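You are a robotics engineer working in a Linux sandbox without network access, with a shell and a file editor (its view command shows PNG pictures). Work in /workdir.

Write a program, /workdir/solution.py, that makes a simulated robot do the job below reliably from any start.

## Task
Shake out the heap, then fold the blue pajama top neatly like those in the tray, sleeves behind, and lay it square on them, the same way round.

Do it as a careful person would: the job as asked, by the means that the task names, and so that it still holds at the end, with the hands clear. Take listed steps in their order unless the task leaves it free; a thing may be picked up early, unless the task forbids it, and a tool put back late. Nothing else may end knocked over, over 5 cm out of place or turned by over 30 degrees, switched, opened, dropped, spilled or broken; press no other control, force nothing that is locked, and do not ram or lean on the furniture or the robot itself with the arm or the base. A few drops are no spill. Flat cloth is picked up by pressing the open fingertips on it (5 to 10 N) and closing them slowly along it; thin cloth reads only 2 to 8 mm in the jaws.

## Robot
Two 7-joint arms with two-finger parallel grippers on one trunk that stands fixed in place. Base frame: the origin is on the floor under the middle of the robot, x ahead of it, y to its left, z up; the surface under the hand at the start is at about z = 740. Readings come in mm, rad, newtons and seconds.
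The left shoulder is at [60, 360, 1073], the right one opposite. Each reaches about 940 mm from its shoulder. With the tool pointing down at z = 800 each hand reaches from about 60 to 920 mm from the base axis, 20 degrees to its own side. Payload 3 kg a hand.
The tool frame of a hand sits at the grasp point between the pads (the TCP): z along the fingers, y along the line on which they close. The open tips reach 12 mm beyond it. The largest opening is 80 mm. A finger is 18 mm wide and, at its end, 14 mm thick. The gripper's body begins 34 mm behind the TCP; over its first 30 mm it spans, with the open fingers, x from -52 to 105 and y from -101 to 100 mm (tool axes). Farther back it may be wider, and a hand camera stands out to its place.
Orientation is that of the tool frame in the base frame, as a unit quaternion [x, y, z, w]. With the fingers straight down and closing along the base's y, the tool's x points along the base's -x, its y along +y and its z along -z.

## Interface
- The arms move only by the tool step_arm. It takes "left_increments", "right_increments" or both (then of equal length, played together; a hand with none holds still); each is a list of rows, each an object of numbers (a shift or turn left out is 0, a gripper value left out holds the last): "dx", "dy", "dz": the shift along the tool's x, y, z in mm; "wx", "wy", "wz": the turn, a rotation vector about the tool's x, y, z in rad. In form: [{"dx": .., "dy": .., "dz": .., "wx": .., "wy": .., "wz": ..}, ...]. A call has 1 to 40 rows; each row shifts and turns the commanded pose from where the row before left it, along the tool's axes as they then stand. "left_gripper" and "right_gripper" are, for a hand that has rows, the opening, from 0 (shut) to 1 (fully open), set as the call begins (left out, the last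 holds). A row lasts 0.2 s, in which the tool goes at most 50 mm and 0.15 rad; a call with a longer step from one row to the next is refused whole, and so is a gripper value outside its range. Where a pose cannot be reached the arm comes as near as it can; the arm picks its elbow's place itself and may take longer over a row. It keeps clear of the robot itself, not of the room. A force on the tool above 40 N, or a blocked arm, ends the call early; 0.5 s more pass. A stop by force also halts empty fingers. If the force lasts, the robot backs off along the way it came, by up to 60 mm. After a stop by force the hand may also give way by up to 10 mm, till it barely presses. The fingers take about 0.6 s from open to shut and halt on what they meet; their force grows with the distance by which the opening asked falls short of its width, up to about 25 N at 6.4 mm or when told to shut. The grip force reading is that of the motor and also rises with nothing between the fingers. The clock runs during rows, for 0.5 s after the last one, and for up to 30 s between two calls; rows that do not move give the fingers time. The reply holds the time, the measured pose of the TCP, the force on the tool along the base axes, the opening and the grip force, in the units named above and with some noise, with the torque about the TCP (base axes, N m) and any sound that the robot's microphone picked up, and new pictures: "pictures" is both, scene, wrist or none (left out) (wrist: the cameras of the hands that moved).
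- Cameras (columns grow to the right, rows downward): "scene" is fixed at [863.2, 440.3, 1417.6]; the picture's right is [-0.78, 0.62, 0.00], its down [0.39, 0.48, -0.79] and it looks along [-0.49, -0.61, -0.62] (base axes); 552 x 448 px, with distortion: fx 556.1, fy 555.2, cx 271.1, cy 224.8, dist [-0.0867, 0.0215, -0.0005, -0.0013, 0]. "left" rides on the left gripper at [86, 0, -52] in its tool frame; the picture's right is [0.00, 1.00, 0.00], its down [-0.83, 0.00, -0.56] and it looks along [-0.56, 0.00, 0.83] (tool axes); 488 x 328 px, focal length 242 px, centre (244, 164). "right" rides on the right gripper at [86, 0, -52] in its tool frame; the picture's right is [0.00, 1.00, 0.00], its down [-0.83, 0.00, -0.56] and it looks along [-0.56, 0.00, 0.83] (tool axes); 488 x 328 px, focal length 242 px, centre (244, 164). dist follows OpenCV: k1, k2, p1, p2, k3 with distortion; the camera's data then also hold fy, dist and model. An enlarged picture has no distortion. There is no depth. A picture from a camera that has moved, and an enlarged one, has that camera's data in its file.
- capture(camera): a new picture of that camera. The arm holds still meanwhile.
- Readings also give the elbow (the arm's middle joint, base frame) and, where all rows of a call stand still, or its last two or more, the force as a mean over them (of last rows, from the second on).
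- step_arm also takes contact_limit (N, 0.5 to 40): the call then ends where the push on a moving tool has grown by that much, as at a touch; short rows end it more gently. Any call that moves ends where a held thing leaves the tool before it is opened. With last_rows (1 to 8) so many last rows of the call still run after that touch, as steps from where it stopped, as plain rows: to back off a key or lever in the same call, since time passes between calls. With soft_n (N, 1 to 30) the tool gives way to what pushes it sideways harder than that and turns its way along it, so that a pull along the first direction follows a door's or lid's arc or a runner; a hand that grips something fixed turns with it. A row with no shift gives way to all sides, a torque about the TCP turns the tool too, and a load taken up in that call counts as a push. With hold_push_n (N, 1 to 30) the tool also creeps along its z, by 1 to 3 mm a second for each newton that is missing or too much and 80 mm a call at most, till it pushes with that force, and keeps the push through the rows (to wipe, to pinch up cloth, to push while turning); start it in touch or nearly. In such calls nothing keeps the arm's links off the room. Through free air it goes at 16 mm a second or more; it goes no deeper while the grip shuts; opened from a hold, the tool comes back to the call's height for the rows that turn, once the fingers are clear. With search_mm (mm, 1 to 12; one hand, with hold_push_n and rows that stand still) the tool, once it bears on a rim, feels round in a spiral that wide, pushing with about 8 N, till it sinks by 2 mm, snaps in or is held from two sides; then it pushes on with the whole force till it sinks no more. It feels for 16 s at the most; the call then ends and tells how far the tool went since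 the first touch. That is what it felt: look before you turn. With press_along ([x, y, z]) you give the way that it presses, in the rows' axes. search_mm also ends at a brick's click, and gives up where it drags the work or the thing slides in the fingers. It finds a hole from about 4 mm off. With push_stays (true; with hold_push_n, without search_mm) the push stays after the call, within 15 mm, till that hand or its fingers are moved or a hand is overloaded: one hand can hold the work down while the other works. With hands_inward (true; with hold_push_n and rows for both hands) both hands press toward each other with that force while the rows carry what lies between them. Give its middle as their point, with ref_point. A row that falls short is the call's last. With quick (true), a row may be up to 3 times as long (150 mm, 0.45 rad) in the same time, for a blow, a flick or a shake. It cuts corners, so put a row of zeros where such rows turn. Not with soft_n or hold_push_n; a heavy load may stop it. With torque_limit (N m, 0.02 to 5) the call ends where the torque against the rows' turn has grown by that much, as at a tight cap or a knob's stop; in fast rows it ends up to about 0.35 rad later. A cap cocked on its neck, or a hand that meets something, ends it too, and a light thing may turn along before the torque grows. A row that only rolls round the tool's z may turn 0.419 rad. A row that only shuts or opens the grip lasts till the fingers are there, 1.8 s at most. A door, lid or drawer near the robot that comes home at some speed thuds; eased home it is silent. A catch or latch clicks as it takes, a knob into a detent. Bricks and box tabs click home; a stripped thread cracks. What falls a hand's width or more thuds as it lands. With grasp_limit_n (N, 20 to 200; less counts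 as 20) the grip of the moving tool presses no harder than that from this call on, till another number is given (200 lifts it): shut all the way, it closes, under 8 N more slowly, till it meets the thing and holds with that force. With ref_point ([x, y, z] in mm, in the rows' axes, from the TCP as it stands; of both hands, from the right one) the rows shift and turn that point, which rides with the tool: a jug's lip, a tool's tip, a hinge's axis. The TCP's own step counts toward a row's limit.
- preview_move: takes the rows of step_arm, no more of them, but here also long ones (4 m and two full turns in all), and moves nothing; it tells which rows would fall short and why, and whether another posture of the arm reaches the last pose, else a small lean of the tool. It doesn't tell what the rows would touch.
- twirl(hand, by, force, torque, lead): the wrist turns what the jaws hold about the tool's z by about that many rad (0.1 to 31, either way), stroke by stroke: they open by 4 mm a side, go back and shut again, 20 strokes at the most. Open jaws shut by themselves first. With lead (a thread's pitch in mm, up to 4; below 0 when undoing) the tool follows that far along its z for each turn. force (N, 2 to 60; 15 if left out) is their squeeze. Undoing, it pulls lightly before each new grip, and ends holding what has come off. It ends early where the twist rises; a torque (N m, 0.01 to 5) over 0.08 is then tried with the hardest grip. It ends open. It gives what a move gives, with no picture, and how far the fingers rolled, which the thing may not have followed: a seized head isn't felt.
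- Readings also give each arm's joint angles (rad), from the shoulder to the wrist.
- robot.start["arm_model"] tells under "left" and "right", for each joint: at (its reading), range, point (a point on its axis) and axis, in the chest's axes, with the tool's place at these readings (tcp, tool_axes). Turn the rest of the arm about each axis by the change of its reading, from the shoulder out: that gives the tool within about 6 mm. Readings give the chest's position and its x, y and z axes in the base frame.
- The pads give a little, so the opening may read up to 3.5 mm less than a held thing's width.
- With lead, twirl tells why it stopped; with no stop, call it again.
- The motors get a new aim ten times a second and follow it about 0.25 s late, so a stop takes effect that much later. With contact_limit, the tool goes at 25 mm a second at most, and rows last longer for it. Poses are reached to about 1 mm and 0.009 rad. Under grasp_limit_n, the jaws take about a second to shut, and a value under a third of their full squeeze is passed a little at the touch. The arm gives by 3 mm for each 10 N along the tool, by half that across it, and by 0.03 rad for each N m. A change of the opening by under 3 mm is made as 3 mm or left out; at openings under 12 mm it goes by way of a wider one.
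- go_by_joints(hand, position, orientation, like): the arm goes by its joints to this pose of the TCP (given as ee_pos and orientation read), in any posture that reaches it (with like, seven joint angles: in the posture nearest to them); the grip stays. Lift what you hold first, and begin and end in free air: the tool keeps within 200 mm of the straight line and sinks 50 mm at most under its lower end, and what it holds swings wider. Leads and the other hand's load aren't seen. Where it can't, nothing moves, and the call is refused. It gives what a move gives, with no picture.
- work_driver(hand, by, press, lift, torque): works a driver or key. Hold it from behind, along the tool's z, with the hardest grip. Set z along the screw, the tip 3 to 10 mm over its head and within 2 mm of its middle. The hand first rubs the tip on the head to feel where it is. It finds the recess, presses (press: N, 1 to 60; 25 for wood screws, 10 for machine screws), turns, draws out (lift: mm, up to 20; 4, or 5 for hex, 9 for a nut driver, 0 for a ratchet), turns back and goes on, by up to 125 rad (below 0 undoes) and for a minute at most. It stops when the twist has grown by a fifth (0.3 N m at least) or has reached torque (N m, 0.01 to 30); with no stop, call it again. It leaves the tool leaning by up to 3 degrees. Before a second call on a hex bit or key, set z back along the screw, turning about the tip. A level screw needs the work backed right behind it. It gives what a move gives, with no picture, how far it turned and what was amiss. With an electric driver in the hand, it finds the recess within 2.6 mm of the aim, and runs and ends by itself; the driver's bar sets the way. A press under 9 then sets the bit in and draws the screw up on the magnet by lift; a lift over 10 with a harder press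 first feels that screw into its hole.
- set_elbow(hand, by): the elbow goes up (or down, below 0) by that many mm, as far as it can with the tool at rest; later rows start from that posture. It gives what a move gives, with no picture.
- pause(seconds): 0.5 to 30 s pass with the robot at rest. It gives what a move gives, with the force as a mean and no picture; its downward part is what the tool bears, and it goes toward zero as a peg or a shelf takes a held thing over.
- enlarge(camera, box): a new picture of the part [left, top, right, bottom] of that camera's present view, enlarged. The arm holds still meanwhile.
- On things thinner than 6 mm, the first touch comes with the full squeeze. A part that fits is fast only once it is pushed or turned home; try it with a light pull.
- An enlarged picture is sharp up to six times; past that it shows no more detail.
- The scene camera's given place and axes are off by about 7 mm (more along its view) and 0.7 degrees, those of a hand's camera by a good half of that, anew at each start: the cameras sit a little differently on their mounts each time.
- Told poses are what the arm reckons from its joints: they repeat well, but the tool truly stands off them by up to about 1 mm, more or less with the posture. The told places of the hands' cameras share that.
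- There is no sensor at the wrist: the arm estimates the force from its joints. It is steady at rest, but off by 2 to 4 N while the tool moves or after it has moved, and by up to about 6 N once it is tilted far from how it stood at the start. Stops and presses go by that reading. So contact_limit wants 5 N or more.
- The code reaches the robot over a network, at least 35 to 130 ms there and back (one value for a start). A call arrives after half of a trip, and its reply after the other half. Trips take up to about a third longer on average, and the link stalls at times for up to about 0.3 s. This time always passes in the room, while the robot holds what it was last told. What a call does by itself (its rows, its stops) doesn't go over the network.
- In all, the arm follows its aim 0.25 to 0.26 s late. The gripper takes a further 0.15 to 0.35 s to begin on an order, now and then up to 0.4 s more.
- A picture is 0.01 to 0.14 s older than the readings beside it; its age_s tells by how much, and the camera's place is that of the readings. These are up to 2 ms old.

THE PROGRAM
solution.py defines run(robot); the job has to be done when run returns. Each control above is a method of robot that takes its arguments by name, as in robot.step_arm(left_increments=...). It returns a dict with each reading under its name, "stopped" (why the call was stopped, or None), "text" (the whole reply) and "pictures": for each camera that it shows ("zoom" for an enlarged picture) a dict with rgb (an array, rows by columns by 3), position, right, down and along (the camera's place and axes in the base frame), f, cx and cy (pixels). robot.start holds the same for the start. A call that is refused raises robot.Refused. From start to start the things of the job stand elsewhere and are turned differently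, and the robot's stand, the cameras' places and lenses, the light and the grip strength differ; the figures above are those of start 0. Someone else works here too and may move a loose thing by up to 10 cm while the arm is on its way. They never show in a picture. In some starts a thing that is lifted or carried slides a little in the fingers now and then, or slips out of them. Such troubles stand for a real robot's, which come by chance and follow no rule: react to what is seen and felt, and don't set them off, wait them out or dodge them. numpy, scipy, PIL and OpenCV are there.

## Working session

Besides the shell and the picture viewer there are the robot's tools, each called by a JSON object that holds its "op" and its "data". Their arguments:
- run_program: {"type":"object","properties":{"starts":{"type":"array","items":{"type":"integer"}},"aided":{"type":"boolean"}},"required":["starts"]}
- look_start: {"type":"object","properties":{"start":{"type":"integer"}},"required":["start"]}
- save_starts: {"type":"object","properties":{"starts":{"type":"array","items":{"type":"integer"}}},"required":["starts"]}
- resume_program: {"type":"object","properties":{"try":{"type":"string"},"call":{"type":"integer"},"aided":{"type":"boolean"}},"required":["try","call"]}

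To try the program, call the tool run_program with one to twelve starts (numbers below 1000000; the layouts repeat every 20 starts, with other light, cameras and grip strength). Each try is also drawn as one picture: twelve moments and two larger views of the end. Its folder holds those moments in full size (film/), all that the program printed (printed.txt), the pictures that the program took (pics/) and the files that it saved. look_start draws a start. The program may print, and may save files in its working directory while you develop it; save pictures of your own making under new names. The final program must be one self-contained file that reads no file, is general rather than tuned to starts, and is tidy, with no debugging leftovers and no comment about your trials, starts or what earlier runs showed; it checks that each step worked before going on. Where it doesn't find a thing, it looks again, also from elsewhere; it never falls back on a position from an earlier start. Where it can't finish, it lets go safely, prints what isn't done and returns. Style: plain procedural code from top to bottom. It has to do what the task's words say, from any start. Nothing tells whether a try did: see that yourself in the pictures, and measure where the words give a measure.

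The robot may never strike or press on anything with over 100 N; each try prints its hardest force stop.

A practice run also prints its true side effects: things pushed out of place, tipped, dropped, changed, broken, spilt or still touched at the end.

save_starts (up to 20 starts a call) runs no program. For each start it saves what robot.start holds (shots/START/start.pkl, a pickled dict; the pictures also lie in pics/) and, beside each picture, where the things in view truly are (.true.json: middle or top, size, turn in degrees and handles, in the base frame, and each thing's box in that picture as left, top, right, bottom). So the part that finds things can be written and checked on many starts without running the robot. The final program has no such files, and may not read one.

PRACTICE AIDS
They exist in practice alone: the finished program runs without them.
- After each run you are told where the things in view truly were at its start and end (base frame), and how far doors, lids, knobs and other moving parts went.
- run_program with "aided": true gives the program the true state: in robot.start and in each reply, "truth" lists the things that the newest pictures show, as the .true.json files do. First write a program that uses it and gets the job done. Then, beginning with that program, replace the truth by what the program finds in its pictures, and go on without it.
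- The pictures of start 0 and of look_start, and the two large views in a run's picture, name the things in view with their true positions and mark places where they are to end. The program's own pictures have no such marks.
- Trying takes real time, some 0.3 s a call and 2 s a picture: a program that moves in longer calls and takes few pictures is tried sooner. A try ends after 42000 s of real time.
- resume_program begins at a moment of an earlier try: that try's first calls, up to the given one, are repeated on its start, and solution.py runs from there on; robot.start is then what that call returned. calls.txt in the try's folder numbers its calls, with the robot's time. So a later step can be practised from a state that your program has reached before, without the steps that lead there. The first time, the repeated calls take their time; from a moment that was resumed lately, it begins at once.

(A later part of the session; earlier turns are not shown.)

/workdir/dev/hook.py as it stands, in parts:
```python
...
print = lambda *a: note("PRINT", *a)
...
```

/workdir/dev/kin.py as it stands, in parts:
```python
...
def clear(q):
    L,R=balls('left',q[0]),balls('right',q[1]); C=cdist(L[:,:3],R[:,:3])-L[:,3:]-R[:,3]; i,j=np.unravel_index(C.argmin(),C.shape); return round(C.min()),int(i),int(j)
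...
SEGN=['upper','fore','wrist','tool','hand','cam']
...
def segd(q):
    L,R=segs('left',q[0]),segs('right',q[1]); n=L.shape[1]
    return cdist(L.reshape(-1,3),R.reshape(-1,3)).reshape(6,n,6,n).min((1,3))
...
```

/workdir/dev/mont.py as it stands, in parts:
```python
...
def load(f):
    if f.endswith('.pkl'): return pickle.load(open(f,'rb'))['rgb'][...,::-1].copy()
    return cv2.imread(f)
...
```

```bash
cd /workdir && cat src/e_work.py
```

```text
# ---------------------------------------------------------------- handling cloth

def holds(hand):
    return NOW[hand + "_finger_gap"] > 0.5


def at_height(spots, z):
    return np.c_[spots, np.broadcast_to(z, 2)]


def left_first(spots):
    """The order in which two spots go to the left and the right hand."""
    return np.argsort(-np.asarray(spots) @ unit(90 + 30 * np.sign(SCENE["pile"]["middle"][1])))


def swing(start, end):
    """Pairs of places that lead from one pair to another while the line between them turns evenly."""
    spans = [pair[0] - pair[1] for pair in (start, end)]
    turn = wrap(heading(spans[1]) - 90) - wrap(heading(spans[0]) - 90)
    count = int(max(abs(turn) / 25, np.linalg.norm(end - start, axis=1).max() / 150)) + 1
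    places = []
    for share in np.arange(1, count + 1) / count:
        span = np.r_[to_base((0, share * turn), spans[0][:2]), share * spans[1][2]]
        places.append(((1 - share) * start + share * end).mean(0) + np.outer([0.5, -0.5], span))
    return places


def trail(ends, drops, direction, surface, drag):
    """Pairs of places that trail hanging cloth down onto a surface, heading in a direction, till the hands are at their ends.

    drops tells how far the cloth hangs down below each hand; drag is how far it slides on the surface.
    """
    least = min(drops)
    more = np.asarray(drops) - least
    places = []
    for to_go, to_drag, slope in ((1, 1, 90), (0.85, 0.5, 85), (0.5, 0.25, 70), (0.25, 0.25, 45), (0, 0, 0)):
        back = least * to_go + drag * to_drag + more * (1 - unit(slope)[0])
        places.append(at_height(ends - np.outer(back, unit(direction)), surface + 25 + (least - 20) * to_go + more * unit(slope)[1]))
    return places


def leave(place, direction, stroke):
    """Two pairs of places: the open fingers stroke the pinched edge out, and rise."""
    stroked = place + np.r_[stroke * unit(direction), P["sz"]]
    return [stroked, stroked + np.outer([20, -20], normed(place[0] - place[1])) + [0, 0, 80]]


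def pinch(robot, poses, opening, thickness=4.0):
    """Press the open fingertips on the cloth and close them along it."""
    above = {hand: pose + np.r_[[0, 0, 50] - 70 * tool_axes(pose)[:, 2], 0, 0, 0] for hand, pose in poses.items()}
    move(robot, above, grip=opening, pictures="wrist")
    move(robot, raised(poses, 25 + thickness), raised(poses, thickness), step=30)
    hold_still(robot, poses, 2, hold_push_n=7)
    hold_still(robot, poses, 1, hold_push_n=7, grip=0, pictures="both")
    if not all(holds(hand) for hand in poses):
        raise RuntimeError("the fingers closed on no cloth")


def let_go(robot, waypoints, opening=40):
    hold_still(robot, HANDS, 1, grip=opening, pictures="both")
    move(robot, *waypoints, step=25)


def shake(robot):
    poses = {hand: pose_of(hand) for hand in HANDS}
    across = 25 * unit(heading(poses["left"] - poses["right"]) + 90)
    beats = [[*across, 70], [0, 0, -15]] * 3 + [[0, 0, 0]]
    stopped = play(robot, {hand: [shifted(poses, beat)[hand] for beat in beats] for hand in HANDS}, quick=True)
    if stopped:
        raise RuntimeError(stopped)


def corner_near(cloth, point, outward, inset):
    """A place to pinch: inset from the cloth's tip that points outward near the given point."""
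    edge = cloth["border"]
    distance = np.linalg.norm(edge - point, axis=1)
    edge = edge[distance < distance.min() + 45]
    return inside_tip(cloth, edge[np.argmax(edge @ outward)], inset)


def inside_tip(cloth, tip, inset):
    points = MAP_XY[cloth["mask"]]
    return tip + inset * unit(heading(points[np.linalg.norm(points - tip, axis=1) < 45].mean(0) - tip))


def edge_spot(cloth, point, outward, inset):
    """A place to pinch: inset from where the line through the point leaves the cloth toward the heading outward."""
    u, v = to_frame((point, outward), MAP_XY[cloth["mask"]]).T
    return point + (u[np.abs(v) < np.abs(v).min() + 3].max() - inset) * unit(outward)


def room_left(points):
    """How far the points keep from the tray and from the table's edges."""
    pile = SCENE["pile"]
    u, v = np.moveaxis(to_frame((pile["middle"], pile["frame"][1]), points), -1, 0)
    from_tray = np.maximum(np.abs(u) - pile["length"] / 2, np.abs(v) - pile["width"] / 2) - 40
    from_walls = np.minimum(SCENE["left"] - points[..., 1], points[..., 1] - SCENE["right"]) - 170
    return np.minimum.reduce([from_tray, from_walls, points[..., 0] - SCENE["edge"]]).min(-1)


def far_or_near(hand, places):
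    distance = np.linalg.norm(places[..., :2] - SHOULDER[hand][:2], axis=-1)
    return np.sum((np.maximum(distance - 680, 0) / 60) ** 3 + (np.maximum(380 - distance, 0) / 50) ** 3, -1)


def plan_spread(grips, drops, direction):
    """Where to lay the top down flat so that it has room and both hands reach all that they have to.

    grips are the (u, v) that the hands hold, direction is the way it is trailed, from its u axis.
    """
    origins = MAP_XY[::6, ::6].reshape(-1, 1, 2)
    outline = np.vstack([np.array(part) * [1, side] for part in OUTLINE.values() for side in (1, -1)])
    best = (np.inf, None)
    for angle in np.sign(SCENE["pile"]["middle"][1]) * np.arange(60, 90, 6):
        places = trail(to_base((0, angle), grips), drops, angle + direction, TABLE_Z, P["drag"])
        cost = (np.maximum(25 - room_left(origins + to_base((0, angle), outline)), 0) / 10) ** 3
        cost += beyond(abs(angle), 60, 10) + beyond(np.abs(origins[:, 0, 1]), 200, 100)
        for i, hand in enumerate(HANDS):
            fold_grip = CUFF_GRIP if SIDE[hand] * angle < 0 else HEM_GRIP
            cost += far_or_near(hand, origins + to_base((0, angle), fold_grip * [[1, 1], [1, -1]]))
            cost += 0.4 * far_or_near(hand, origins + np.array([places[0][i, :2], places[-1][i, :2]]))
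        if cost.min() < best[0]:
            best = (cost.min(), (origins[cost.argmin(), 0], angle))
    return best[1]


def spread_by(robot, cloth, frame, spots, drops, direction):
    """Pick the top up at two spots, shake it and trail it down flat, face down."""
    order = left_first(spots)
    spots, drops = np.array(spots)[order], np.array(drops)[order]
    grips = to_frame(frame, spots)
    mirror = np.sign(grips[0, 1]) if direction == 0 else -1 if area(cloth["print"]) > 1200 else 1
    goal = plan_spread(grips * [1, mirror], drops, direction * mirror)
    way = goal[1] + direction * mirror
    laying = trail(to_base(goal, grips * [1, mirror]), drops, way, TABLE_Z, P["drag"])
    aloft = at_height(laying[2][:, :2], laying[0][:, 2] + 20)
    lifting = [at_height(spots, TABLE_Z + 14), at_height(spots, TABLE_Z + 60)]
    lifting += swing(lifting[-1] + [0, 0, 150], aloft)
    course, worst = plan_course(lifting + laying + leave(laying[-1], way, 30), frame[1] + 90, 25)
    note("spread", worst, goal, grips)
    pinch(robot, course[0], 32)
    move(robot, *course[1:len(lifting)], grip=0)
    shake(robot)
    move(robot, course[-7])
    move(robot, *course[-6:-2], step=40)
    let_go(robot, course[-2:])
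    return to_base(goal, [LENGTH / 2, 0])


def shake_out_heap(robot, cloth):
    """Take crumpled cloth by two outer tips, pull it taut in the air, shake it and trail it down."""
    edge = cloth["border"]
    apart = spatial.distance.cdist(edge, edge)
    tips = sorted(edge[list(np.unravel_index(apart.argmax(), apart.shape))], key=lambda tip: -tip[1])
    spots = np.array([inside_tip(cloth, tip, 24) for tip in tips])
    y = min(range(-300, 301, 10), key=lambda y: abs(y) - 10 * min(0, room_left(
        np.array([[x, y + dy] for x in (420, 520, 620) for dy in (-230, 0, 230)]))))

    def abreast(x, z, half):
        return np.array([[x, y + half, z], [x, y - half, z]])

    half = max(np.linalg.norm(tips[0] - tips[1]) / 2 - 30, 95)
    places = [at_height(spots, TABLE_Z + 14), at_height(spots, TABLE_Z + 94), abreast(560, 1120, half)]
    course, worst = plan_course(places, heading(tips[0] - tips[1]) - 90, 30)
    note("heap", worst, course)
    pinch(robot, course[0], 50)

    def upright(*place):
        return {hand: np.r_[at, -90 * SIDE[hand], 0, 0] for hand, at in zip(HANDS, abreast(*place))}

    move(robot, course[1], upright(560, 1120, half), grip=0)
    for _ in range(3):
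        play(robot, rows_through([upright(560, 1120, 300)], 10), contact_limit=5)
        before, half = half, (pose_of("left")[1] - pose_of("right")[1]) / 2 - 5
        move(robot, upright(560, 1120, half))
        if half > 190 or half < before + 6:
            break
    shake(robot)
    x = max(SCENE["edge"] + 50, 340)
    move(robot, upright(x + 350, 1090, half), upright(x + 300, 1020, half), upright(x + 20, TABLE_Z + 40, half),
         upright(x, TABLE_Z + 26, half - 10))
    let_go(robot, [upright(x, TABLE_Z + 125, half - 10)])
    return np.array([x + 140, y])


def sleeve_share(cloth, frame, side):
    """How much of a spread sleeve's area lies outside the body on this side."""
    u, v = to_frame(frame, MAP_XY[cloth["mask"]]).T
    return area((side * v > HALF_WIDTH + 8) & (u < 230)) / 6000


def spread_out(robot, near):
    """Shake the top out till it lies flat and face down with both sleeves spread; returns its map and frame."""
    for attempt in range(5):
        cloth = look_at_cloth(robot, near)
        frame = fit_cut(cloth)
        hem, body, yoke = (agreement(cloth, frame, part, within=within) for part, within in (("hem", 18), ("side", 12), ("yoke", 14)))
        sleeves = {side: sleeve_share(cloth, frame, side) for side in (1, -1)}
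        note("state", frame, area(cloth["mask"]), area(cloth["print"]), hem, body, yoke, sleeves)
        hem_corners = {side: corner_near(cloth, to_base(frame, [LENGTH, side * HALF_WIDTH]),
                                         unit(frame[1] + 45 * side), 22) for side in (1, -1)}
        if min(hem, body, yoke) > (0.65 if attempt < 3 else 0) and min(sleeves.values()) > 0.2:
            return cloth, frame
        if yoke > 0.4 and hem + body > 1.0:
            side = max(sleeves, key=lambda side: sleeves[side] + 0.3 * side * unit(frame[1] + 90)[0])
            cuff = corner_near(cloth, to_base(frame, CUFF_GRIP * [0.7, side]), unit(frame[1] + 125 * side), 20)
            spots = [cuff, hem_corners[side]]
            drops = [abs(to_frame(frame, spot)[1]) + 235 for spot in spots]
            near = spread_by(robot, cloth, frame, spots, drops, 90 * side)
        elif hem + body > 1.3:
            near = spread_by(robot, cloth, frame, list(hem_corners.values()), [LENGTH - 15] * 2, 0)
        else:
            near = shake_out_heap(robot, cloth)
    raise RuntimeError("the top would not lie flat")


def fold_over(robot, spots, line, inward, opening, thickness, pile_up):
    """Pinch the cloth at two spots and turn it over the line through a point, toward the heading inward."""
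    spots = np.array(spots)[left_first(spots)]
    radii = (line - spots) @ unit(inward) - opening / 2
    places = [at_height(spots + np.outer(radii * (1 - unit(angle)[0]), unit(inward)),
                        TABLE_Z + 14 + 0.75 * radii * unit(angle)[1] + pile_up * angle / 180) for angle in (0, 35, 70, 110, 145, 180)]
    course, worst = plan_course(places + leave(places[-1], inward, P["stroke"]), inward, 8, turning=False)
    note("fold", worst, course[0], course[-3])
    pinch(robot, course[0], opening, thickness)
    move(robot, *course[1:-2], step=20, grip=0, pictures="both")
    let_go(robot, course[-2:])


def fold_up(robot, cloth, frame):
    width, length = SCENE["pile"]["width"] + 4, SCENE["pile"]["length"] + 8
    near_side = 1 if frame[1] > 0 else -1
    for side in (near_side, -near_side):
        outward = frame[1] + 90 * side
        hem = corner_near(cloth, to_base(frame, [LENGTH, side * HALF_WIDTH]), unit(frame[1] + 45 * side), 24)
        cuff = corner_near(cloth, to_base(frame, CUFF_GRIP * [0.8, side]), unit(outward + 5 * side), 20)
        fold_over(robot, [edge_spot(cloth, spot, outward, P["sin"]) for spot in (cuff, hem)], to_base(frame, [0, side * (width / 2 + 4)]),
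                  outward + 180, P["op"], 4, 16)
        cloth = look_at_cloth(robot, cloth["middle"])
        if side == near_side:
            frame = refit(cloth, frame, -side)
    strip = measure_packet(cloth["mask"], frame[1])
    note("strip", strip)
    frame = strip["frame"]
    spots = [edge_spot(cloth, to_base(frame, [0, side * (strip["width"] / 2 - 20)]), frame[1], P["hin"]) for side in (1, -1)]
    fold_over(robot, spots, to_base(frame, [length + 7, 0]), frame[1] + 180, P["hop"], 8, 24)
    cloth = look_at_cloth(robot, cloth["middle"], TABLE_Z + 10)
    packet = measure_packet(cloth["mask"], frame[1])
    note("packet", packet)
    return packet


def transfer_course(packet):
    pile = SCENE["pile"]
    end = P["end"]
    u = packet["length"] - P["tin"] if end > 0 else P["tin"]
    held = u - end * P["top"] / 2
    drop = held if end > 0 else packet["length"] - held
    half = packet["width"] / 2 - P["tv"]
    spots = to_base(packet["frame"], [[u, half], [u, -half]])
    spots = spots[left_first(spots)]
    way = pile["frame"][1] + 90 - 90 * end
    ends = to_base(pile["frame"], [[held + (pile["length"] - packet["length"]) / 2, v] for v in (-half, half)])
    laying = trail(ends, [drop] * 2, way, pile["z"] + 12, 25)
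    peel = -end * drop * unit(packet["frame"][1])
    top = pile["z"] + drop + 55
    lifting = [at_height(spots, TABLE_Z + 14), at_height(spots + 0.25 * peel, TABLE_Z + 0.65 * drop), at_height(spots + 0.75 * peel, top)]
    lifting += swing(lifting[-1], at_height(laying[0][:, :2], top))
    return plan_course(lifting + laying + leave(laying[-1], way, P["stroke"]), packet["frame"][1], 8)


def lay_on_pile(robot, packet):
    pile = SCENE["pile"]
    course, worst = transfer_course(packet)
    note("carry", worst, course[0], course[-7], course[-3])
    pinch(robot, course[0], P["top"], 10)
    move(robot, *course[1:3], step=25, grip=0, pictures="both")
    move(robot, *course[3:-7], step=25, pictures="both")
    move(robot, *course[-7:-2], step=20, pictures="both")
    let_go(robot, course[-2:], 50)
    go_to(robot, {"left": np.array([480, 150, 1050, -70, 0, 0.0]), "right": raised(course[-1], 100)["right"]})
    x, y = pile["middle"]
    picture = picture_from(robot, "right", [x + 40, y, 1050, 0, -26, 0])
    cloth = map_cloth([picture], pile["z"] + 12)
    note("final", measure_packet(cloth["mask"], pile["frame"][1]), pile)
    close_up(robot, "right", picture, at_z(to_base(pile["frame"], [[u, v] for u in (-20, 240) for v in (-110, 110)]), 800))  # DEV
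    picture = picture_from(robot, "right", [x + 30, y + 200, 870, 90, 0, -25])  # DEV
    close_up(robot, "right", picture, at_z(to_base(pile["frame"], [[u, v] for u in (-20, 240) for v in (-130, 130)]), 795))  # DEV


def at_z(p, z): return np.c_[p, np.full(len(p), z)]  # DEV
def run(robot):
    NOW.update(robot.start)
    survey(robot)
    note("scene", SCENE)
    cloth, frame = spread_out(robot, np.array([560, 0]))
    packet = fold_up(robot, cloth, frame)
    lay_on_pile(robot, packet)
```

```bash
cd /workdir && cat src/c_see.py src/d_look.py
```

```text
# ---------------------------------------------------------------- seeing

def project(picture, points):
    ray = np.asarray(points, float) - picture["position"]
    depth = np.maximum(ray @ picture["along"], 1.0)
    return np.stack([picture["cx"] + picture["f"] * (ray @ picture["right"]) / depth,
                     picture["cy"] + picture["f"] * (ray @ picture["down"]) / depth], -1)


def top_view(picture, z):
    """A hand camera's picture drawn on the map at height z, and where on the map it has a free view."""
    pixels = project(picture, np.dstack([MAP_XY, np.full(MAP_XY.shape[:2], z)])).astype(np.float32)
    column, row = pixels[..., 0], pixels[..., 1]
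    rows, columns = picture["rgb"].shape[:2]
    seen = (column > 1) & (column < columns - 2) & (row > 1) & (row < rows - 2)
    seen &= (row - picture["cy"]) / picture["f"] < 0.25  # the fingers fill the picture's foot
    rgb = cv2.remap(cv2.GaussianBlur(picture["rgb"], (0, 0), 0.7), column, row, cv2.INTER_LINEAR)
    return rgb.astype(np.float32), seen


def is_blue(rgb):
    return (rgb[..., 2] > 1.13 * rgb[..., 0] + 2) & (rgb[..., 1] > 1.04 * rgb[..., 0])


def red_patch(picture, z):
    """The largest red patch of a picture on the map, and whether it is wholly in view."""
    rgb, seen = top_view(picture, z)
    tint = rgb / np.median(picture["rgb"][:220].reshape(-1, 3), axis=0)
    patch = largest_patch((tint[..., 0] > 1.4 * tint[..., 1]) & (tint[..., 2] > 0.8 * tint[..., 1])
                          & (tint[..., 0] > 0.42) & seen)
    return patch, bool(seen[ndimage.binary_dilation(patch, iterations=2)].all())


def largest_patch(mask):
    labels, count = ndimage.label(ndimage.binary_opening(mask))
    if count == 0:
        return np.zeros_like(mask)
    return ndimage.binary_fill_holes(labels == 1 + np.argmax(np.bincount(labels.ravel())[1:]))


def area(mask):
    return float(mask.sum()) * CELL ** 2


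def border(mask):
    """The outline of a patch on the map, as points in order."""
    contours, _ = cv2.findContours(mask.astype(np.uint8), cv2.RETR_EXTERNAL, cv2.CHAIN_APPROX_NONE)
    cells = max(contours, key=len)[:, 0]
    return MAP_XY[cells[:, 1], cells[:, 0]]


def sample(image, xy):
    cells = (np.asarray(xy, float).reshape(-1, 2) - MAP_XY[0, 0]) / CELL
    return ndimage.map_coordinates(np.asarray(image, np.float32), cells.T, order=1, mode="nearest")


def map_cloth(pictures, z):
    """The blue top on the map, with its yellow chest print; None if the pictures don't show it."""
    covered = np.ones(MAP_XY.shape[:2], bool)
    in_view = np.zeros_like(covered)
    printed = np.zeros_like(covered)
    for picture in pictures:
        rgb, seen = top_view(picture, z)
        blue = is_blue(rgb) & seen
        if blue.any() and (seen & ~blue).any():
            table = np.median(rgb[ndimage.binary_dilation(blue, iterations=20) & seen & ~blue], axis=0)
            tint = rgb / table
            enclosed = cv2.morphologyEx(blue.astype(np.uint8), cv2.MORPH_CLOSE, np.ones((41, 41))) > 0
            yellow = ndimage.binary_opening((tint[..., 2] < 0.72 * tint[..., 1]) & (tint[..., 1] > 0.85) & enclosed)
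            printed |= yellow
            blue |= ndimage.binary_dilation(yellow, iterations=2) & enclosed
        covered &= blue | ~seen
        in_view |= seen
    mask = largest_patch(ndimage.binary_closing(covered & in_view, iterations=2))
    if area(mask) < 4000:
        return None
    depth = ndimage.distance_transform_edt(mask) - ndimage.distance_transform_edt(~mask)
    return {"mask": mask, "depth": (depth * CELL).astype(np.float32), "border": border(mask),
            "middle": MAP_XY[mask].mean(0), "print": printed & mask,
            "whole": bool(in_view[ndimage.binary_dilation(mask, iterations=3)].all())}


def fit_cut(cloth):
    """The frame in which the top's cut agrees best with the cloth's outline."""
    half = np.vstack([along_line(part) for part in OUTLINE.values()])
    points = np.vstack([half, half[::-1] * [1, -1]])
    step, reach = 3 * CELL, 48
    near_edge = np.exp(-0.5 * (cloth["depth"][::3, ::3] / 8) ** 2)
    near_edge = np.pad(near_edge, reach).astype(np.float32)
    inside = np.pad(cloth["mask"][::3, ::3], reach).astype(np.float32)
    centre = np.array([LENGTH / 2, 0])
    best = (-1.0, None)
    for angle in range(0, 360, 3):
        cells = np.round(to_base((0, angle), points - centre) / step).astype(np.int32) + reach
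        line = np.zeros((2 * reach + 1,) * 2, np.float32)
        np.add.at(line, (cells[:, 0], cells[:, 1]), 1 / len(cells))
        shape = cv2.fillPoly(np.zeros_like(line), [cells[:, ::-1].copy()], 1 / float(inside.sum()))
        score = cv2.matchTemplate(near_edge, line, cv2.TM_CCORR) + cv2.matchTemplate(inside, shape, cv2.TM_CCORR)
        if score.max() > best[0]:
            i, j = np.unravel_index(score.argmax(), score.shape)
            best = (score.max(), (MAP_XY[3 * i, 3 * j], angle))
    middle, angle = best[1]
    return settle(cloth, (to_base((middle, angle), -centre), angle), points)


def settle(cloth, frame, points, scale=8.0):
    """Shift and turn a frame a little so that these (u, v) come to lie on the cloth's edge."""
    centre = points.mean(0)

    def misses(p):
        return sample(cloth["depth"], to_base((p[:2], p[2]), points - centre)).astype(float)

    def slopes(p):
        return np.stack([misses(p + nudge) - misses(p - nudge) for nudge in 0.5 * np.eye(3)], -1)

    fit = optimize.least_squares(misses, np.r_[to_base(frame, centre), frame[1]], slopes, loss="arctan", f_scale=scale).x
    return to_base((fit[:2], fit[2]), -centre), wrap(fit[2])


def refit(cloth, frame, side):
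    """The top's frame when only this side of it still lies spread."""
    points = np.vstack([along_line(OUTLINE[part]) * [1, half] for part in ("yoke", "side", "hem") for half in (1, -1)])
    points = points[points[:, 1] * side > -65]
    return settle(cloth, settle(cloth, frame, points, 30.0), points)


def agreement(cloth, frame, part, sides=(1, -1), within=12.0):
    """The share of a part of the cut's outline that the cloth's edge follows."""
    points = np.vstack([along_line(OUTLINE[part]) * [1, side] for side in sides])
    return float(np.mean(np.abs(sample(cloth["depth"], to_base(frame, points))) < within))


def map_pile(pictures):
    """The top garment of the pile, from two views: its frame, length, width and height; or None."""
    rays = []
    for picture in pictures:
        patch, whole = red_patch(picture, TABLE_Z)
        if area(patch) < 20000 or not whole:
            return None
        foot = MAP_XY[patch].mean(0)
        rays.append((foot, (picture["position"][:2] - foot) / (picture["position"][2] - TABLE_Z)))
    slant = rays[0][1] - rays[1][1]
    z = TABLE_Z + float(np.clip((rays[1][0] - rays[0][0]) @ slant / (slant @ slant), 10, 150))
    patch, _ = red_patch(pictures[-1], z)
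    middle, _, angle = cv2.minAreaRect(border(patch).astype(np.float32))
    frames = [(np.array(middle), angle + turn) for turn in (0, 90, 180, 270)]
    pile = measure_packet(patch, max(frames, key=lambda frame: neck_depth(patch, frame))[1])
    pile["z"] = z
    return pile


def neck_depth(mask, frame):
    """How far the middle of the patch's low-u end lies behind the two collar tips."""
    u, v = to_frame(frame, MAP_XY[mask]).T
    return u[np.abs(v) < 15].min() - max(u[v > 25].min(), u[v < -25].min())


def measure_packet(mask, angle):
    """The rectangle of a folded garment whose u runs roughly along angle, and what sticks out of it."""
    points = MAP_XY[mask]
    frame = (points.mean(0), angle)
    for _ in range(3):
        u, v = to_frame(frame, points).T
        at = np.linspace(u.min() + 0.22 * np.ptp(u), u.max() - 0.1 * np.ptp(u), 21)
        edges = np.array([[v[np.abs(u - a) < 2].min(), v[np.abs(u - a) < 2].max()] for a in at])
        slope = np.median((edges[10:] - edges[:-10]).mean(1)) / (at[10] - at[0])
        frame = (frame[0], frame[1] + np.degrees(np.arctan(slope)))
    low, high = np.median(edges, axis=0)
    frame = (to_base(frame, [u.min(), (low + high) / 2]), wrap(frame[1]))
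    u, v = to_frame(frame, points).T
    ends = [u[np.abs(v - a) < 2].max() for a in np.linspace(-0.4, 0.4, 17) * (high - low)]
    length = float(np.median(ends))
    return {"frame": frame, "length": length, "width": float(high - low),
            "excess": float(max(np.abs(v).max() - (high - low) / 2, u.max() - length)),
            "fill": area(mask) / (length * (high - low))}


def table_edge(picture, start, direction):
    """The first straight edge that runs across the table, going from start in this direction."""
    rgb, seen = top_view(picture, TABLE_Z)
    uv = np.stack(np.meshgrid(np.arange(0, 440, 2), np.arange(-150, 150, 2), indexing="ij"), -1)
    points = to_base((start, direction), uv)
    shade = np.stack([np.log(sample(rgb[..., i], points) + 10).reshape(uv.shape[:2]) for i in range(3)], -1)
    change = np.percentile(np.abs(shade[4:] - shade[:-4]).max(-1), 35, axis=1)
    ends = (change > 0.13) | (sample(seen, points).reshape(uv.shape[:2])[4:].mean(1) < 0.7)
    return to_base((start, direction), [2 * np.argmax(np.r_[ends, True]) + 4, 0])



# ---------------------------------------------------------------- looking

def close_up(robot, hand, picture, points):
    """An enlarged picture of the part of a hand camera's view that holds these points."""
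    pixels = project(picture, points)
    rows, columns = picture["rgb"].shape[:2]
    low = np.clip(pixels.min(0) - 12, 0, [columns - 60, rows - 60])
    high = np.clip(pixels.max(0) + 12, low + 60, [columns, rows])
    return robot.enlarge(camera=hand, box=[int(value) for value in (*low, *high)])["pictures"]["zoom"]


def look_at_cloth(robot, near, z=TABLE_Z + 4):
    """Map the top with both hand cameras from above, from other places too if it isn't wholly in view."""
    others = [(560, 0), (560, 200), (560, -200)]
    cloth = None
    for _ in range(4):
        x, y = np.clip(near, [430, -130], [560, 130])
        poses = {hand: np.array([x, y + 165 * SIDE[hand], 1170, -90 * SIDE[hand], 0,
                                 np.clip((near[1] - y) / 9, -20, 20) + 8 * SIDE[hand]]) for hand in HANDS}
        go_to(robot, poses)
        pictures = {hand: robot.capture(camera=hand)["pictures"][hand] for hand in HANDS}
        cloth = map_cloth([pictures[hand] for hand in HANDS], z)
        if cloth and cloth["whole"]:
            edge = np.c_[cloth["border"], np.full(len(cloth["border"]), z)]
            cloth = map_cloth([close_up(robot, hand, pictures[hand], edge) for hand in HANDS], z) or cloth
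            break
        near = cloth["middle"] if cloth else others.pop() if others else near
    if cloth is None:
        raise RuntimeError("the blue top is nowhere to be seen")
    return cloth


def picture_from(robot, hand, pose):
    go_to(robot, {hand: np.array(pose, float)})
    return robot.capture(camera=hand)["pictures"][hand]


def look_at_pile(robot, near=None):
    """Find the pile and measure it from two places; also returns the pictures."""
    searches = [("right", -360, -20), ("right", -360, 0), ("left", 360, -20), ("left", 360, 0)]
    while True:
        if near is not None:
            hand = "left" if near[1] > 0 else "right"
            x = np.clip(near[0] + 60, 400, 620)
            pictures = [picture_from(robot, hand, [x, near[1] + SIDE[hand] * dy, 1050, 0, -26 + (near[0] + 60 - x) / 7, 0])
                        for dy in (-140, 20)]
            pile = map_pile(pictures)
            if pile and pile["fill"] > 0.85:
                pile["middle"] = to_base(pile["frame"], [pile["length"] / 2, 0])
                return pile
        if not searches:
            raise RuntimeError("the pile in the tray is nowhere to be seen")
        hand, y, lean = searches.pop(0)
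        patch, _ = red_patch(picture_from(robot, hand, [480, y, 1190, 0, lean, 0]), TABLE_Z + 40)
        near = MAP_XY[patch].mean(0) if area(patch) > 8000 else None

def survey(robot):
    """Find the pile, the table's near edge and how far to each side the arms have room."""
    SCENE["pile"] = look_at_pile(robot)
    y = SCENE["pile"]["middle"][1]
    tray_side, free_side = HANDS if y > 0 else HANDS[::-1]
    start = np.array([500.0, 250 * SIDE[free_side]])
    picture = picture_from(robot, free_side, [520, 280 * SIDE[free_side], 1170, 0, -30, 0])
    SCENE["edge"] = table_edge(picture, start, 180)[0]
    SCENE[free_side] = table_edge(picture, start, 90 * SIDE[free_side])[1]
    SCENE[tray_side] = SIDE[tray_side] * max(abs(y) + 200, 480)
```

```bash
cd /workdir && cat dev/v5.py dev/kin.py dev/build.py dev/v3.py dev/v4.py dev/air_common.py; ls dev/*.py; cat dev/hook.py 2>/dev/null
```

```text
LAYP = {0: ([398.0, -373.0], 29.0), 1: ([434.0, -211.0], 4.0), 2: ([465.0, -348.0], 8.0), 3: ([436.0, -448.0], 0.0), 4: ([532.0, -364.0], -17.0), 5: ([477.0, -355.0], 22.0), 6: ([475.0, -322.0], -5.0), 7: ([383.0, -350.0], -16.0), 8: ([476.0, -488.0], -2.0), 9: ([445.0, -349.0], -15.0), 10: ([531.0, -363.0], -10.0), 11: ([437.0, -301.0], -1.0), 12: ([376.0, -413.0], 25.0), 13: ([455.0, -400.0], 5.0), 14: ([404.0, -434.0], -26.0), 15: ([511.0, -288.0], -22.0), 16: ([547.0, -437.0], 19.0), 17: ([461.0, -247.0], -1.0), 18: ([420.0, -304.0], -2.0), 19: ([478.0, -188.0], 4.0)}
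EDGE={0:176,12:168,14:174,16:322,19:272,2:272,3:224,4:322,7:170,8:266,10:322,1:225}
def setup(k):
    m,h=LAYP[k]; m=np.array(m)
    SCENE.update(pile=dict(frame=(m+108*unit(h),h+180),length=216,width=174,z=780,middle=m),edge=EDGE.get(k,m[0]-205),left=m[1]+1000,right=-max(abs(m[1])+200,480))
def variant(k): return dict(k=k)
def dev_run(spy):
    robot = spy.r; k = P["k"]; setup(k); LOG = []; rng = np.random.default_rng(k); t0 = time.time()
    radii = np.r_[HAND_BALLS[:, 3], FOREARM_BALLS[:, 3]]
    def rec(tag):
        LOG.append((tag, [NOW[h + "_joint angles"] for h in HANDS], [pose_of(h) for h in HANDS], NOW["clock"], [l for l in NOW["text"].split("\n") if not l.startswith(("left_", "right_", "clock", "chest", "left joints", "right joints", "hardest", "stops so"))]))
    def clearance(pair):
        l, r = (arm_shape(h, pair[i:i + 1])[0][0] for i, h in enumerate(HANDS))
        return (spatial.distance.cdist(l, r) - radii - radii[:, None]).min()
    trial = 0
    while time.time() - t0 < 700:
        M = rng.uniform([330, -300, 930], [680, 230, 1150]); phi = rng.uniform(0, 150)
        yaws = np.array([phi - 180, phi]) + rng.normal(0, 20, 2) if rng.random() < .5 else rng.uniform([-200, -30], [30, 200])
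        leans = rng.normal(0, 14, (2, 2))
        def pair(s): return np.c_[M + np.outer([s / 2, -s / 2], np.r_[unit(phi), 0]), yaws, leans]
        s = next((s for s in range(450, 60, -10) if clearance(pair(s)) < 125), None)
        if s is None or s == 450: continue
        a = awkwardness(np.array([pair(s + 150), pair(s - 60)]), 800)
        if max(a[:, :8].max(), a[:, 23:].max()) > 1.0: continue
        trial += 1
        try:
            go_to(robot, dict(zip(HANDS, pair(s + 150)))); play(robot, rows_through([dict(zip(HANDS, pair(s)))], 30))
            rec((trial, "start", None))
            for j in range(14):
                h = HANDS[j % 2]; goal = pose_of(h) - np.r_[SIDE[h] * 12 * unit(phi), 0, 0, 0, 0]; q = np.array(NOW[h + "_joint angles"])
                stop = play(robot, {h: [goal]}); rec((trial, h, goal))
                if stop or "reach" in NOW["text"] or np.abs(q - NOW[h + "_joint angles"]).max() > .12: break
            play(robot, rows_through([dict(zip(HANDS, pair(s + 150)))], 30))
        except robot.Refused as e: note("refused", trial, e)
        pickle.dump(LOG, open("probe.pkl", "wb"))
import pickle,re,glob,numpy as np
from scipy.spatial.transform import Rotation as Rt
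AM=pickle.load(open('/workdir/shots/0/start.pkl','rb'))['arm_model']
def fk(hand,q):
    m=AM[hand]; P=np.array(m['point']+[m['tcp']],float); A=np.array(m['axis']+m['tool_axes'],float)
    for i in range(7):
        R=Rt.from_rotvec(A[i]*(q[i]-m['at'][i])).as_matrix()
        P[i+1:]=P[i]+(P[i+1:]-P[i])@R.T; A[i+1:]=A[i+1:]@R.T
    return P+[0,0,1073],A
def records(pat):
    for f in sorted(glob.glob(pat+'/trace.txt')):
        for blk in re.split(r'\n(?=#)',open(f).read()):
            m=re.findall(r'^\s+[lr] (\[.*?\]) F.* q(\[.*?\]) el',blk,re.M)
            if len(m)==2: yield f.split('/')[-2],blk,[(np.array(eval(a)),np.array(eval(b))) for a,b in m]
from scipy.spatial.distance import cdist
HB=np.array([[0,-72,-64,34],[0,72,-64,34],[0,-30,-66,36],[0,30,-66,36],[84,0,-55,26],[62,0,-122,26],[0,0,-135,50],[0,0,-195,52],[0,0,-242,52]],float)
def balls(h,q):
    P,A=fk(h,q); T=A[7:]
    f=-A[4]*(1 if h=='left' else -1); W=P[4]; y=A[5]
    return np.vstack([np.c_[P[7]+HB[:,:3]@T,HB[:,3]],np.r_[W,52],np.r_[W+80*y,55],np.r_[W+80*y-100*f,35],np.r_[W+50*y-180*f,50],np.r_[W-250*f,60],np.r_[P[3],100]])
def clear(q):
    L,R=balls('left',q[0]),balls('right',q[1]); C=cdist(L[:,:3],R[:,:3])-L[:,3:]-R[:,3]; i,j=np.unravel_index(C.argmin(),C.shape); return round(C.min()),int(i),int(j)
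def jac(h,q):
    P,A=fk(h,q); return np.vstack([np.cross(A[:7],P[7]-P[:7]).T/1000,A[:7].T])
def swivel(h,q):
    P,A=fk(h,q); w=P[4]-P[0]; w/=np.linalg.norm(w); l=np.cross([0,0,1],w); l/=np.linalg.norm(l); e=P[3]-P[0]
    return np.degrees(np.arctan2(e@l,e@np.cross(w,l)))
def null(h,q):
    n=np.linalg.svd(jac(h,q))[2][-1]; return n*np.sign(swivel(h,q+.01*n)-swivel(h,q))
SEGN=['upper','fore','wrist','tool','hand','cam']
def segs(h,q,n=12):
    P,A=fk(h,q); T=A[7:]; t=np.linspace(0,1,n)[:,None]
    S=[(P[0],P[3]),(P[3],P[4]),(P[4],P[7]-207*T[2]),(P[7]-207*T[2],P[7]-100*T[2]),(P[7]-64*T[2]-70*T[1],P[7]-64*T[2]+70*T[1]),(P[7]+[86,0,-52]@T,P[7]+[86,0,-52]@T)]
    return np.array([a+t*(b-a) for a,b in S])
def segd(q):
    L,R=segs('left',q[0]),segs('right',q[1]); n=L.shape[1]
    return cdist(L.reshape(-1,3),R.reshape(-1,3)).reshape(6,n,6,n).min((1,3))
def states():
    for d,blk,r in records('/workdir/runs/0[01][0789]*'): yield d[1:].replace('start','')+blk.split()[0],[x[1] for x in r],blk
    for f in sorted(glob.glob('/workdir/runs/*/air.pkl')):
        for b in pickle.load(open(f,'rb')): yield f.split('/')[-2][1:].replace('start','')+'*',np.array(b[1]),' '.join(b[4])
import glob,sys,re
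s="".join(open(f).read() for f in sorted(glob.glob('/workdir/src/[a-y]_*.py')))
if sys.argv[1]=='final':
    s="".join(l for l in s.splitlines(True) if not re.match(r'\s*note\(',l) and '# DEV' not in l)
else:
    cams=re.search(r'CAMS = (.*)',open('/workdir/dev/base0.py').read()).group(1)
    s+=open('/workdir/dev/hook.py').read().replace('__CAMS__',cams)+open(sys.argv[1]).read()
open('/workdir/solution.py','w').write(s); compile(s,'solution.py','exec')
def variant(k):
    i = [0, 3, 7, 12, 8, 2, 14, 16, 19, 4, 10, 1].index(k)
    end = [1, -1][i % 2]; j = i // 2
    top, tin = [[(40, 14), (32, 10)], [(46, 32), (40, 36)]][i % 2][j % 2]
    op, sin = [(30, 15), (26, 9)][i // 3 % 2]; hop, hin = [(30, 10), (36, 16), (26, 14)][i % 3]
    return dict(drag=50, end=end, top=top, tin=tin, tv=20, op=op, sin=sin, hop=hop, hin=hin, stroke=45, sz=[-6, 4][i // 6])

LAYP = {0: ([398.0, -373.0], 29.0), 1: ([434.0, -211.0], 4.0), 2: ([465.0, -348.0], 8.0), 3: ([436.0, -448.0], 0.0), 4: ([532.0, -364.0], -17.0), 5: ([477.0, -355.0], 22.0), 6: ([475.0, -322.0], -5.0), 7: ([383.0, -350.0], -16.0), 8: ([476.0, -488.0], -2.0), 9: ([445.0, -349.0], -15.0), 10: ([531.0, -363.0], -10.0), 11: ([437.0, -301.0], -1.0), 12: ([376.0, -413.0], 25.0), 13: ([455.0, -400.0], 5.0), 14: ([404.0, -434.0], -26.0), 15: ([511.0, -288.0], -22.0), 16: ([547.0, -437.0], 19.0), 17: ([461.0, -247.0], -1.0), 18: ([420.0, -304.0], -2.0), 19: ([478.0, -188.0], 4.0)}
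EDGE={0:176,12:168,14:174,16:322,19:272,2:272,3:224,4:322,7:170,8:266,10:322,1:225}
def setup(k):
    m,h=LAYP[k]; m=np.array(m)
    SCENE.update(pile=dict(frame=(m+108*unit(h),h+180),length=216,width=174,z=780,middle=m),edge=EDGE.get(k,m[0]-205),left=m[1]+1000,right=-max(abs(m[1])+200,480))
def variant(k): return dict(k=k, drag=50, end=1, top=36, tin=12, tv=20, stroke=30, sz=0)
def dev_run(spy):
    robot = spy.r; k = P["k"]; setup(k); LOG = []
    def rec(tag):
        LOG.append((tag, [NOW[h + "_joint angles"] for h in HANDS], [pose_of(h) for h in HANDS], NOW["clock"], [l for l in NOW["text"].split("\n") if not l.startswith(("left_", "right_", "clock", "chest", "left joints", "right joints"))]))
    grips = HEM_GRIP * [[1, 1], [1, -1]]; goal = plan_spread(grips, [416] * 2, 0)
    lay = trail(to_base(goal, grips), [416] * 2, goal[1], TABLE_Z, 50); y = max(LAYP[k][0][1] + 380, 0); x = max(SCENE["edge"] + 50, 340) + 235
    sp = np.array([[x, y + 140], [x, y - 140]]); lf = [at_height(sp, 754), at_height(sp, 800)]; lf += swing(lf[-1] + [0, 0, 150], at_height(lay[2][:, :2], lay[0][:, 2] + 20))
    C = {"spread": plan_course(lf + lay + leave(lay[-1], goal[1], 30), 90, 25)[0]}
    sp = to_base(goal, [[420, 74], [420, -74]]); pl = [at_height(sp - 170 * (1 - unit(a)[0]) * unit(goal[1]), 754 + 130 * unit(a)[1] + a / 8) for a in (0, 35, 70, 110, 145, 180)]
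    C["hem"] = plan_course(pl, goal[1], 8, False)[0]
    C["A"] = transfer_course(dict(frame=goal, length=228, width=188))[0]
    P.update(end=-1, tin=32); C["B"] = transfer_course(dict(frame=goal, length=228, width=188))[0]
    look = {h: np.array([520, 60 + 165 * SIDE[h], 1170, -90 * SIDE[h], 0, 8 * SIDE[h]]) for h in HANDS}
    out = robot.preview_move(left_increments=[dict(dy=-300), dict(dy=-200)], right_increments=[dict(dx=-100), dict(dx=-30)]); note("preview", {a: b for a, b in out.items() if a not in ("pictures", "truth")})
    for n in (1, 40):
        for name, course in C.items():
            try: go_to(robot, look)
            except robot.Refused as e: note("refused", name, e)
            rec((n, name, "look"))
            course = [{h: np.r_[p[:2], max(p[2], 885), p[3:]] for h, p in w.items()} for w in course]
            for part, seg in enumerate((course[:1], course[1:])):
                paths = rows_through(seg, 40)
                for i in range(0, len(paths["left"]), n):
                    try: s = play(robot, {h: p[i:i + n] for h, p in paths.items()}, grip=0)
                    except robot.Refused as e: note("refused", name, i, e); break
                    rec((n, name, part))
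                    if s: break
            pickle.dump(LOG, open("air.pkl", "wb"))

LAYP = {0: ([398.0, -373.0], 29.0), 1: ([434.0, -211.0], 4.0), 2: ([465.0, -348.0], 8.0), 3: ([436.0, -448.0], 0.0), 4: ([532.0, -364.0], -17.0), 5: ([477.0, -355.0], 22.0), 6: ([475.0, -322.0], -5.0), 7: ([383.0, -350.0], -16.0), 8: ([476.0, -488.0], -2.0), 9: ([445.0, -349.0], -15.0), 10: ([531.0, -363.0], -10.0), 11: ([437.0, -301.0], -1.0), 12: ([376.0, -413.0], 25.0), 13: ([455.0, -400.0], 5.0), 14: ([404.0, -434.0], -26.0), 15: ([511.0, -288.0], -22.0), 16: ([547.0, -437.0], 19.0), 17: ([461.0, -247.0], -1.0), 18: ([420.0, -304.0], -2.0), 19: ([478.0, -188.0], 4.0)}
EDGE={0:176,12:168,14:174,16:322,19:272,2:272,3:224,4:322,7:170,8:266,10:322,1:225}
def setup(k):
    m,h=LAYP[k]; m=np.array(m)
    SCENE.update(pile=dict(frame=(m+108*unit(h),h+180),length=216,width=174,z=780,middle=m),edge=EDGE.get(k,m[0]-205),left=m[1]+1000,right=-max(abs(m[1])+200,480))
dev/air_common.py
dev/base0.py
dev/build.py
dev/dry.py
dev/e1.py
dev/e2.py
dev/e3.py
dev/e4.py
dev/e5.py
dev/ed.py
dev/fin.py
dev/hook.py
dev/kin.py
dev/lay.py
dev/mont.py
dev/off.py
dev/ov.py
dev/rv.py
dev/tab.py
dev/v1.py
dev/v2.py
dev/v3.py
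dev/v4.py
dev/v5.py
dev/vis.py


# ---- development wrapper
import pickle, time, traceback
CAMS = __CAMS__
_T0 = time.time(); _N = [0]
def _f(a):
    if isinstance(a, dict): return "{" + " ".join(f"{k}:{_f(v)}" for k, v in a.items() if k not in ("mask", "depth", "border", "print", "cloth")) + "}"
    if isinstance(a, (list, tuple, np.ndarray)): return "[" + " ".join(_f(v) for v in a) + "]"
    if isinstance(a, (float, np.floating)): return ("%.2f" if abs(a) < 3 else "%.0f") % a if a else "0"
    return str(a)
def note(*a):
    open("log.txt", "a").write("#%d t%.0f " % (_N[0], NOW.get("clock", 0)) + " ".join(_f(x) for x in a) + "\n")
print = lambda *a: note("PRINT", *a)
class _Spy:
    def __init__(s, r): s.r = r; s.start = r.start; s.Refused = r.Refused
    def __getattr__(s, n):
        def call(**kw):
            out = getattr(s.r, n)(**kw); _N[0] += 1
            rows = max([len(v) for k, v in kw.items() if k.endswith("increments")] + [0])
            t = "#%d t%.1f r%.0f %s %d %s stop=%s\n" % (_N[0], out.get("clock", -1), time.time() - _T0, n, rows, _f({k: v for k, v in kw.items() if not k.endswith("increments")}), out["stopped"])
            if "left_ee_pos" in out and n not in ("capture", "enlarge"):
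                for h in HANDS: t += "    %s %s F%s gap %s %s q%s el%s\n" % (h[0], out[h + "_ee_pos"], _f(out[h + "_contact_force"]), out[h + "_finger_gap"], out[h + "_grip_force"], np.round(out[h + "_joint angles"], 1).tolist(), _f(out[h + "_elbow"]))
                t += "".join("    ! " + l + "\n" for l in out["text"].split("\n") if not l.startswith(("left_", "right_", "clock", "chest", "left joints", "right joints")))
            for b in out.get("truth") or []:
                if b["name"].startswith("blue"): t += "    T " + _f({k: b[k] for k in ("own_corners", "neck", "lies_open", "top_z", "corners")}) + "\n"
            open("trace.txt", "a").write(t)
            for c, p in (out.get("pictures") or {}).items():
                p["id"] = "%03d%s" % (_N[0], c[0])
                cv2.imwrite("p%s.png" % p["id"], p["rgb"][..., ::-1]); pickle.dump({k: v for k, v in p.items() if k != "rgb"}, open("p%s.pkl" % p["id"], "wb"))
            return out
        return call
_mc = map_cloth
def map_cloth(pictures, z):
    c = _mc(pictures, z)
    open("maps.txt", "a").write("%s %s\n" % (z, " ".join(p["id"] for p in pictures)))
    return c
_run = run
P = {}
def run(robot):
    NOW.update(robot.start)
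    k = -1
    if "scene" in (robot.start.get("pictures") or {}):
        k = min(CAMS, key=lambda i: np.linalg.norm(robot.start["pictures"]["scene"]["position"] - CAMS[i]))
    P.update(variant(k)); note("variant", k, P)
    try: (globals().get("dev_run") or _run)(_Spy(robot))
    except Exception: note("EXC", traceback.format_exc()[-700:])
    note("real", time.time() - _T0)
```

```bash
cd /workdir && cat > /tmp/pr.py <<'E'
import sys; sys.path.insert(0,'/workdir/dev')
from kin import *
np.set_printoptions(linewidth=200,suppress=True,precision=2)
for f in sorted(glob.glob('/workdir/runs/012*/probe.pkl')):
    L=pickle.load(open(f,'rb'))
    tr={}
    for r in L: tr.setdefault(r[0][0],[]).append(r)
    print(f,len(tr))
    for t,rs in tr.items():
        last=rs[-1]; prev=rs[-2] if len(rs)>1 else rs[-1]
        dq=np.abs(np.array(last[1])-np.array(prev[1])).max()
        D=segd(prev[1]); i,j=np.unravel_index(D.argmin(),D.shape)
        print(t,len(rs),last[0][1][0],'dq%.2f'%dq,clear(prev[1]),clear(last[1]),SEGN[i],SEGN[j],round(D.min()),'|',(' '.join(last[4]))[:60])
E
python3 /tmp/pr.py > /tmp/pr.txt; wc -l /tmp/pr.txt; head -70 /tmp/pr.txt
```

```text
433 /tmp/pr.txt
/workdir/runs/012_start11/probe.pkl 88
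1 11 r dq1.00 (12, 8, 8) (1, 8, 8) wrist wrist 130 | 
2 13 r dq0.01 (-8, 8, 8) (-12, 8, 8) tool wrist 108 | right hand out of reach, approached as far as the arm can: r
3 15 r dq0.03 (12, 7, 10) (7, 7, 10) hand hand 126 | 
4 14 l dq0.00 (-5, 8, 10) (-5, 8, 10) wrist wrist 166 | left hand out of reach, approached as far as the arm can: ro
5 11 r dq0.00 (76, 9, 7) (76, 9, 7) fore wrist 157 | right hand out of reach, approached as far as the arm can: r
6 12 l dq0.37 (34, 8, 10) (26, 8, 10) hand hand 143 | 
7 7 r dq0.01 (64, 6, 6) (61, 6, 6) hand hand 147 | right hand out of reach, approached as far as the arm can: r
8 8 l dq0.25 (45, 8, 8) (33, 8, 8) hand hand 150 | 
9 15 r dq0.11 (1, 7, 8) (-11, 7, 8) tool wrist 121 | 
10 12 l dq0.27 (33, 1, 0) (34, 1, 0) hand hand 101 | stopped in row 1 (left hand): the force on the tool passed i
11 15 r dq0.84 (-11, 7, 10) (-10, 7, 10) hand hand 92 | 
13 14 l dq0.02 (-8, 2, 1) (-8, 2, 1) hand hand 60 | left hand out of reach, approached as far as the arm can: ro
14 15 r dq0.02 (-10, 1, 1) (-10, 1, 1) hand hand 60 | 
15 15 r dq0.07 (18, 0, 3) (20, 0, 3) hand hand 88 | stopped in row 1 (left hand): the force on the tool passed i
16 15 r dq0.02 (6, 0, 10) (5, 0, 10) hand tool 153 | 
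17 12 l dq0.01 (-1, 8, 10) (-8, 8, 10) wrist tool 168 | left hand out of reach, approached as far as the arm can: ro
18 15 r dq0.03 (31, 0, 1) (20, 0, 1) hand hand 99 | 
19 14 l dq0.01 (-10, 7, 10) (-11, 7, 10) hand hand 63 | left hand out of reach, approached as far as the arm can: ro
20 14 l dq0.00 (-7, 8, 10) (-6, 8, 10) hand hand 77 | left hand out of reach, approached as far as the arm can: ro
21 13 r dq0.02 (6, 6, 1) (1, 6, 1) tool hand 91 | right hand out of reach, approached as far as the arm can: r
22 15 r dq0.05 (-11, 1, 2) (-12, 1, 2) hand hand 61 | 
23 13 r dq0.01 (-3, 8, 8) (-10, 7, 8) tool wrist 113 | right hand out of reach, approached as far as the arm can: r
24 14 l dq0.53 (-9, 0, 1) (-10, 0, 1) hand hand 60 | 
25 6 l dq0.38 (66, 8, 8) (56, 8, 8) hand hand 158 | 
26 6 l dq0.23 (79, 9, 8) (72, 9, 8) fore wrist 173 | 
27 15 r dq0.03 (22, 7, 10) (12, 7, 10) hand hand 112 | 
28 13 r dq0.02 (-8, 8, 8) (-13, 8, 8) wrist wrist 116 | right hand out of reach, approached as far as the arm can: r
29 14 l dq0.21 (38, 6, 6) (25, 6, 6) hand hand 108 | 
30 10 l dq0.65 (73, 9, 8) (69, 9, 8) fore wrist 169 | 
31 8 l dq0.88 (52, 1, 0) (40, 1, 0) hand hand 121 | 
32 6 l dq0.42 (79, 9, 8) (73, 9, 8) fore wrist 172 | 
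33 9 r dq0.19 (42, 8, 8) (32, 7, 7) hand hand 123 | 
34 14 l dq0.00 (-12, 8, 8) (-11, 8, 8) wrist wrist 105 | left hand out of reach, approached as far as the arm can: ro
35 15 r dq0.02 (22, 1, 1) (14, 1, 1) hand hand 91 | 
36 15 r dq0.02 (8, 0, 2) (9, 0, 2) hand hand 79 | stopped in row 1 (left hand): the force on the tool passed i
37 11 r dq1.41 (43, 7, 10) (43, 8, 8) hand hand 147 | 
38 9 r dq0.01 (42, 1, 6) (41, 1, 6) hand tool 126 | right hand out of reach, approached as far as the arm can: r
39 12 l dq0.03 (0, 7, 10) (-6, 7, 10) hand hand 177 | left hand out of reach, approached as far as the arm can: ro
40 7 r dq0.02 (71, 9, 7) (64, 9, 7) hand hand 159 | right hand out of reach, approached as far as the arm can: r
41 7 r dq0.01 (74, 9, 7) (71, 9, 7) wrist tool 178 | right hand out of reach, approached as far as the arm can: r
42 8 l dq0.22 (51, 7, 8) (41, 7, 8) hand hand 147 | 
43 15 r dq0.65 (8, 7, 10) (19, 7, 10) hand hand 131 | 
44 14 l dq0.39 (5, 0, 0) (3, 0, 0) hand hand 74 | 
45 12 l dq0.53 (25, 7, 0) (16, 7, 0) tool hand 112 | 
46 13 r dq0.26 (-1, 8, 10) (-8, 8, 10) hand hand 96 | 
47 13 r dq0.15 (-2, 0, 1) (-8, 0, 1) hand hand 69 | 
48 14 l dq0.00 (-4, 8, 10) (-5, 8, 10) hand hand 160 | left hand out of reach, approached as far as the arm can: ro
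49 14 l dq0.02 (-1, 8, 10) (-5, 8, 10) hand hand 135 | left hand out of reach, approached as far as the arm can: ro
50 8 l dq0.71 (51, 8, 8) (40, 8, 8) hand tool 147 | 
51 14 l dq0.00 (-10, 8, 10) (-10, 8, 10) hand hand 169 | left hand out of reach, approached as far as the arm can: ro
52 6 l dq0.36 (76, 8, 10) (67, 8, 10) hand hand 193 | 
53 13 r dq1.07 (-2, 8, 10) (12, 8, 10) hand hand 86 | 
54 15 r dq0.14 (6, 8, 12) (1, 8, 12) wrist fore 118 | 
55 15 r dq0.23 (-14, 1, 2) (-14, 1, 2) hand hand 56 | 
56 11 r dq0.01 (40, 0, 6) (32, 0, 6) hand tool 124 | right hand out of reach, approached as far as the arm can: r
57 15 r dq0.03 (1, 7, 10) (-6, 7, 10) wrist wrist 187 | 
58 8 l dq0.23 (59, 6, 6) (48, 6, 6) hand hand 129 | 
59 13 r dq1.31 (-8, 8, 10) (-12, 8, 10) hand hand 182 | 
60 11 r dq0.16 (18, 7, 10) (15, 7, 10) hand tool 140 | 
61 14 l dq0.00 (-6, 8, 10) (-6, 8, 10) tool hand 163 | left hand out of reach, approached as far as the arm can: ro
62 8 l dq0.17 (68, 6, 6) (56, 6, 6) hand hand 137 | 
63 14 l dq0.01 (6, 8, 10) (7, 8, 10) hand hand 91 | left hand out of reach, approached as far as the arm can: ro
64 15 r dq0.02 (2, 7, 10) (-3, 7, 10) hand hand 144 | 
65 15 r dq0.04 (-5, 0, 0) (-4, 0, 0) hand hand 66 | stopped in row 1 (left hand): the force on the tool passed i
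66 7 r dq0.01 (75, 9, 1) (74, 9, 1) fore hand 161 | right hand out of reach, approached as far as the arm can: r
67 8 l dq0.16 (77, 9, 8) (71, 9, 8) fore wrist 166 | 
68 12 l dq0.21 (13, 3, 0) (13, 3, 0) hand hand 83 | 
69 10 l dq0.38 (45, 0, 1) (34, 0, 1) hand hand 115 | 
70 10 l dq0.17 (31, 1, 6) (20, 1, 6) hand tool 112 | 
```

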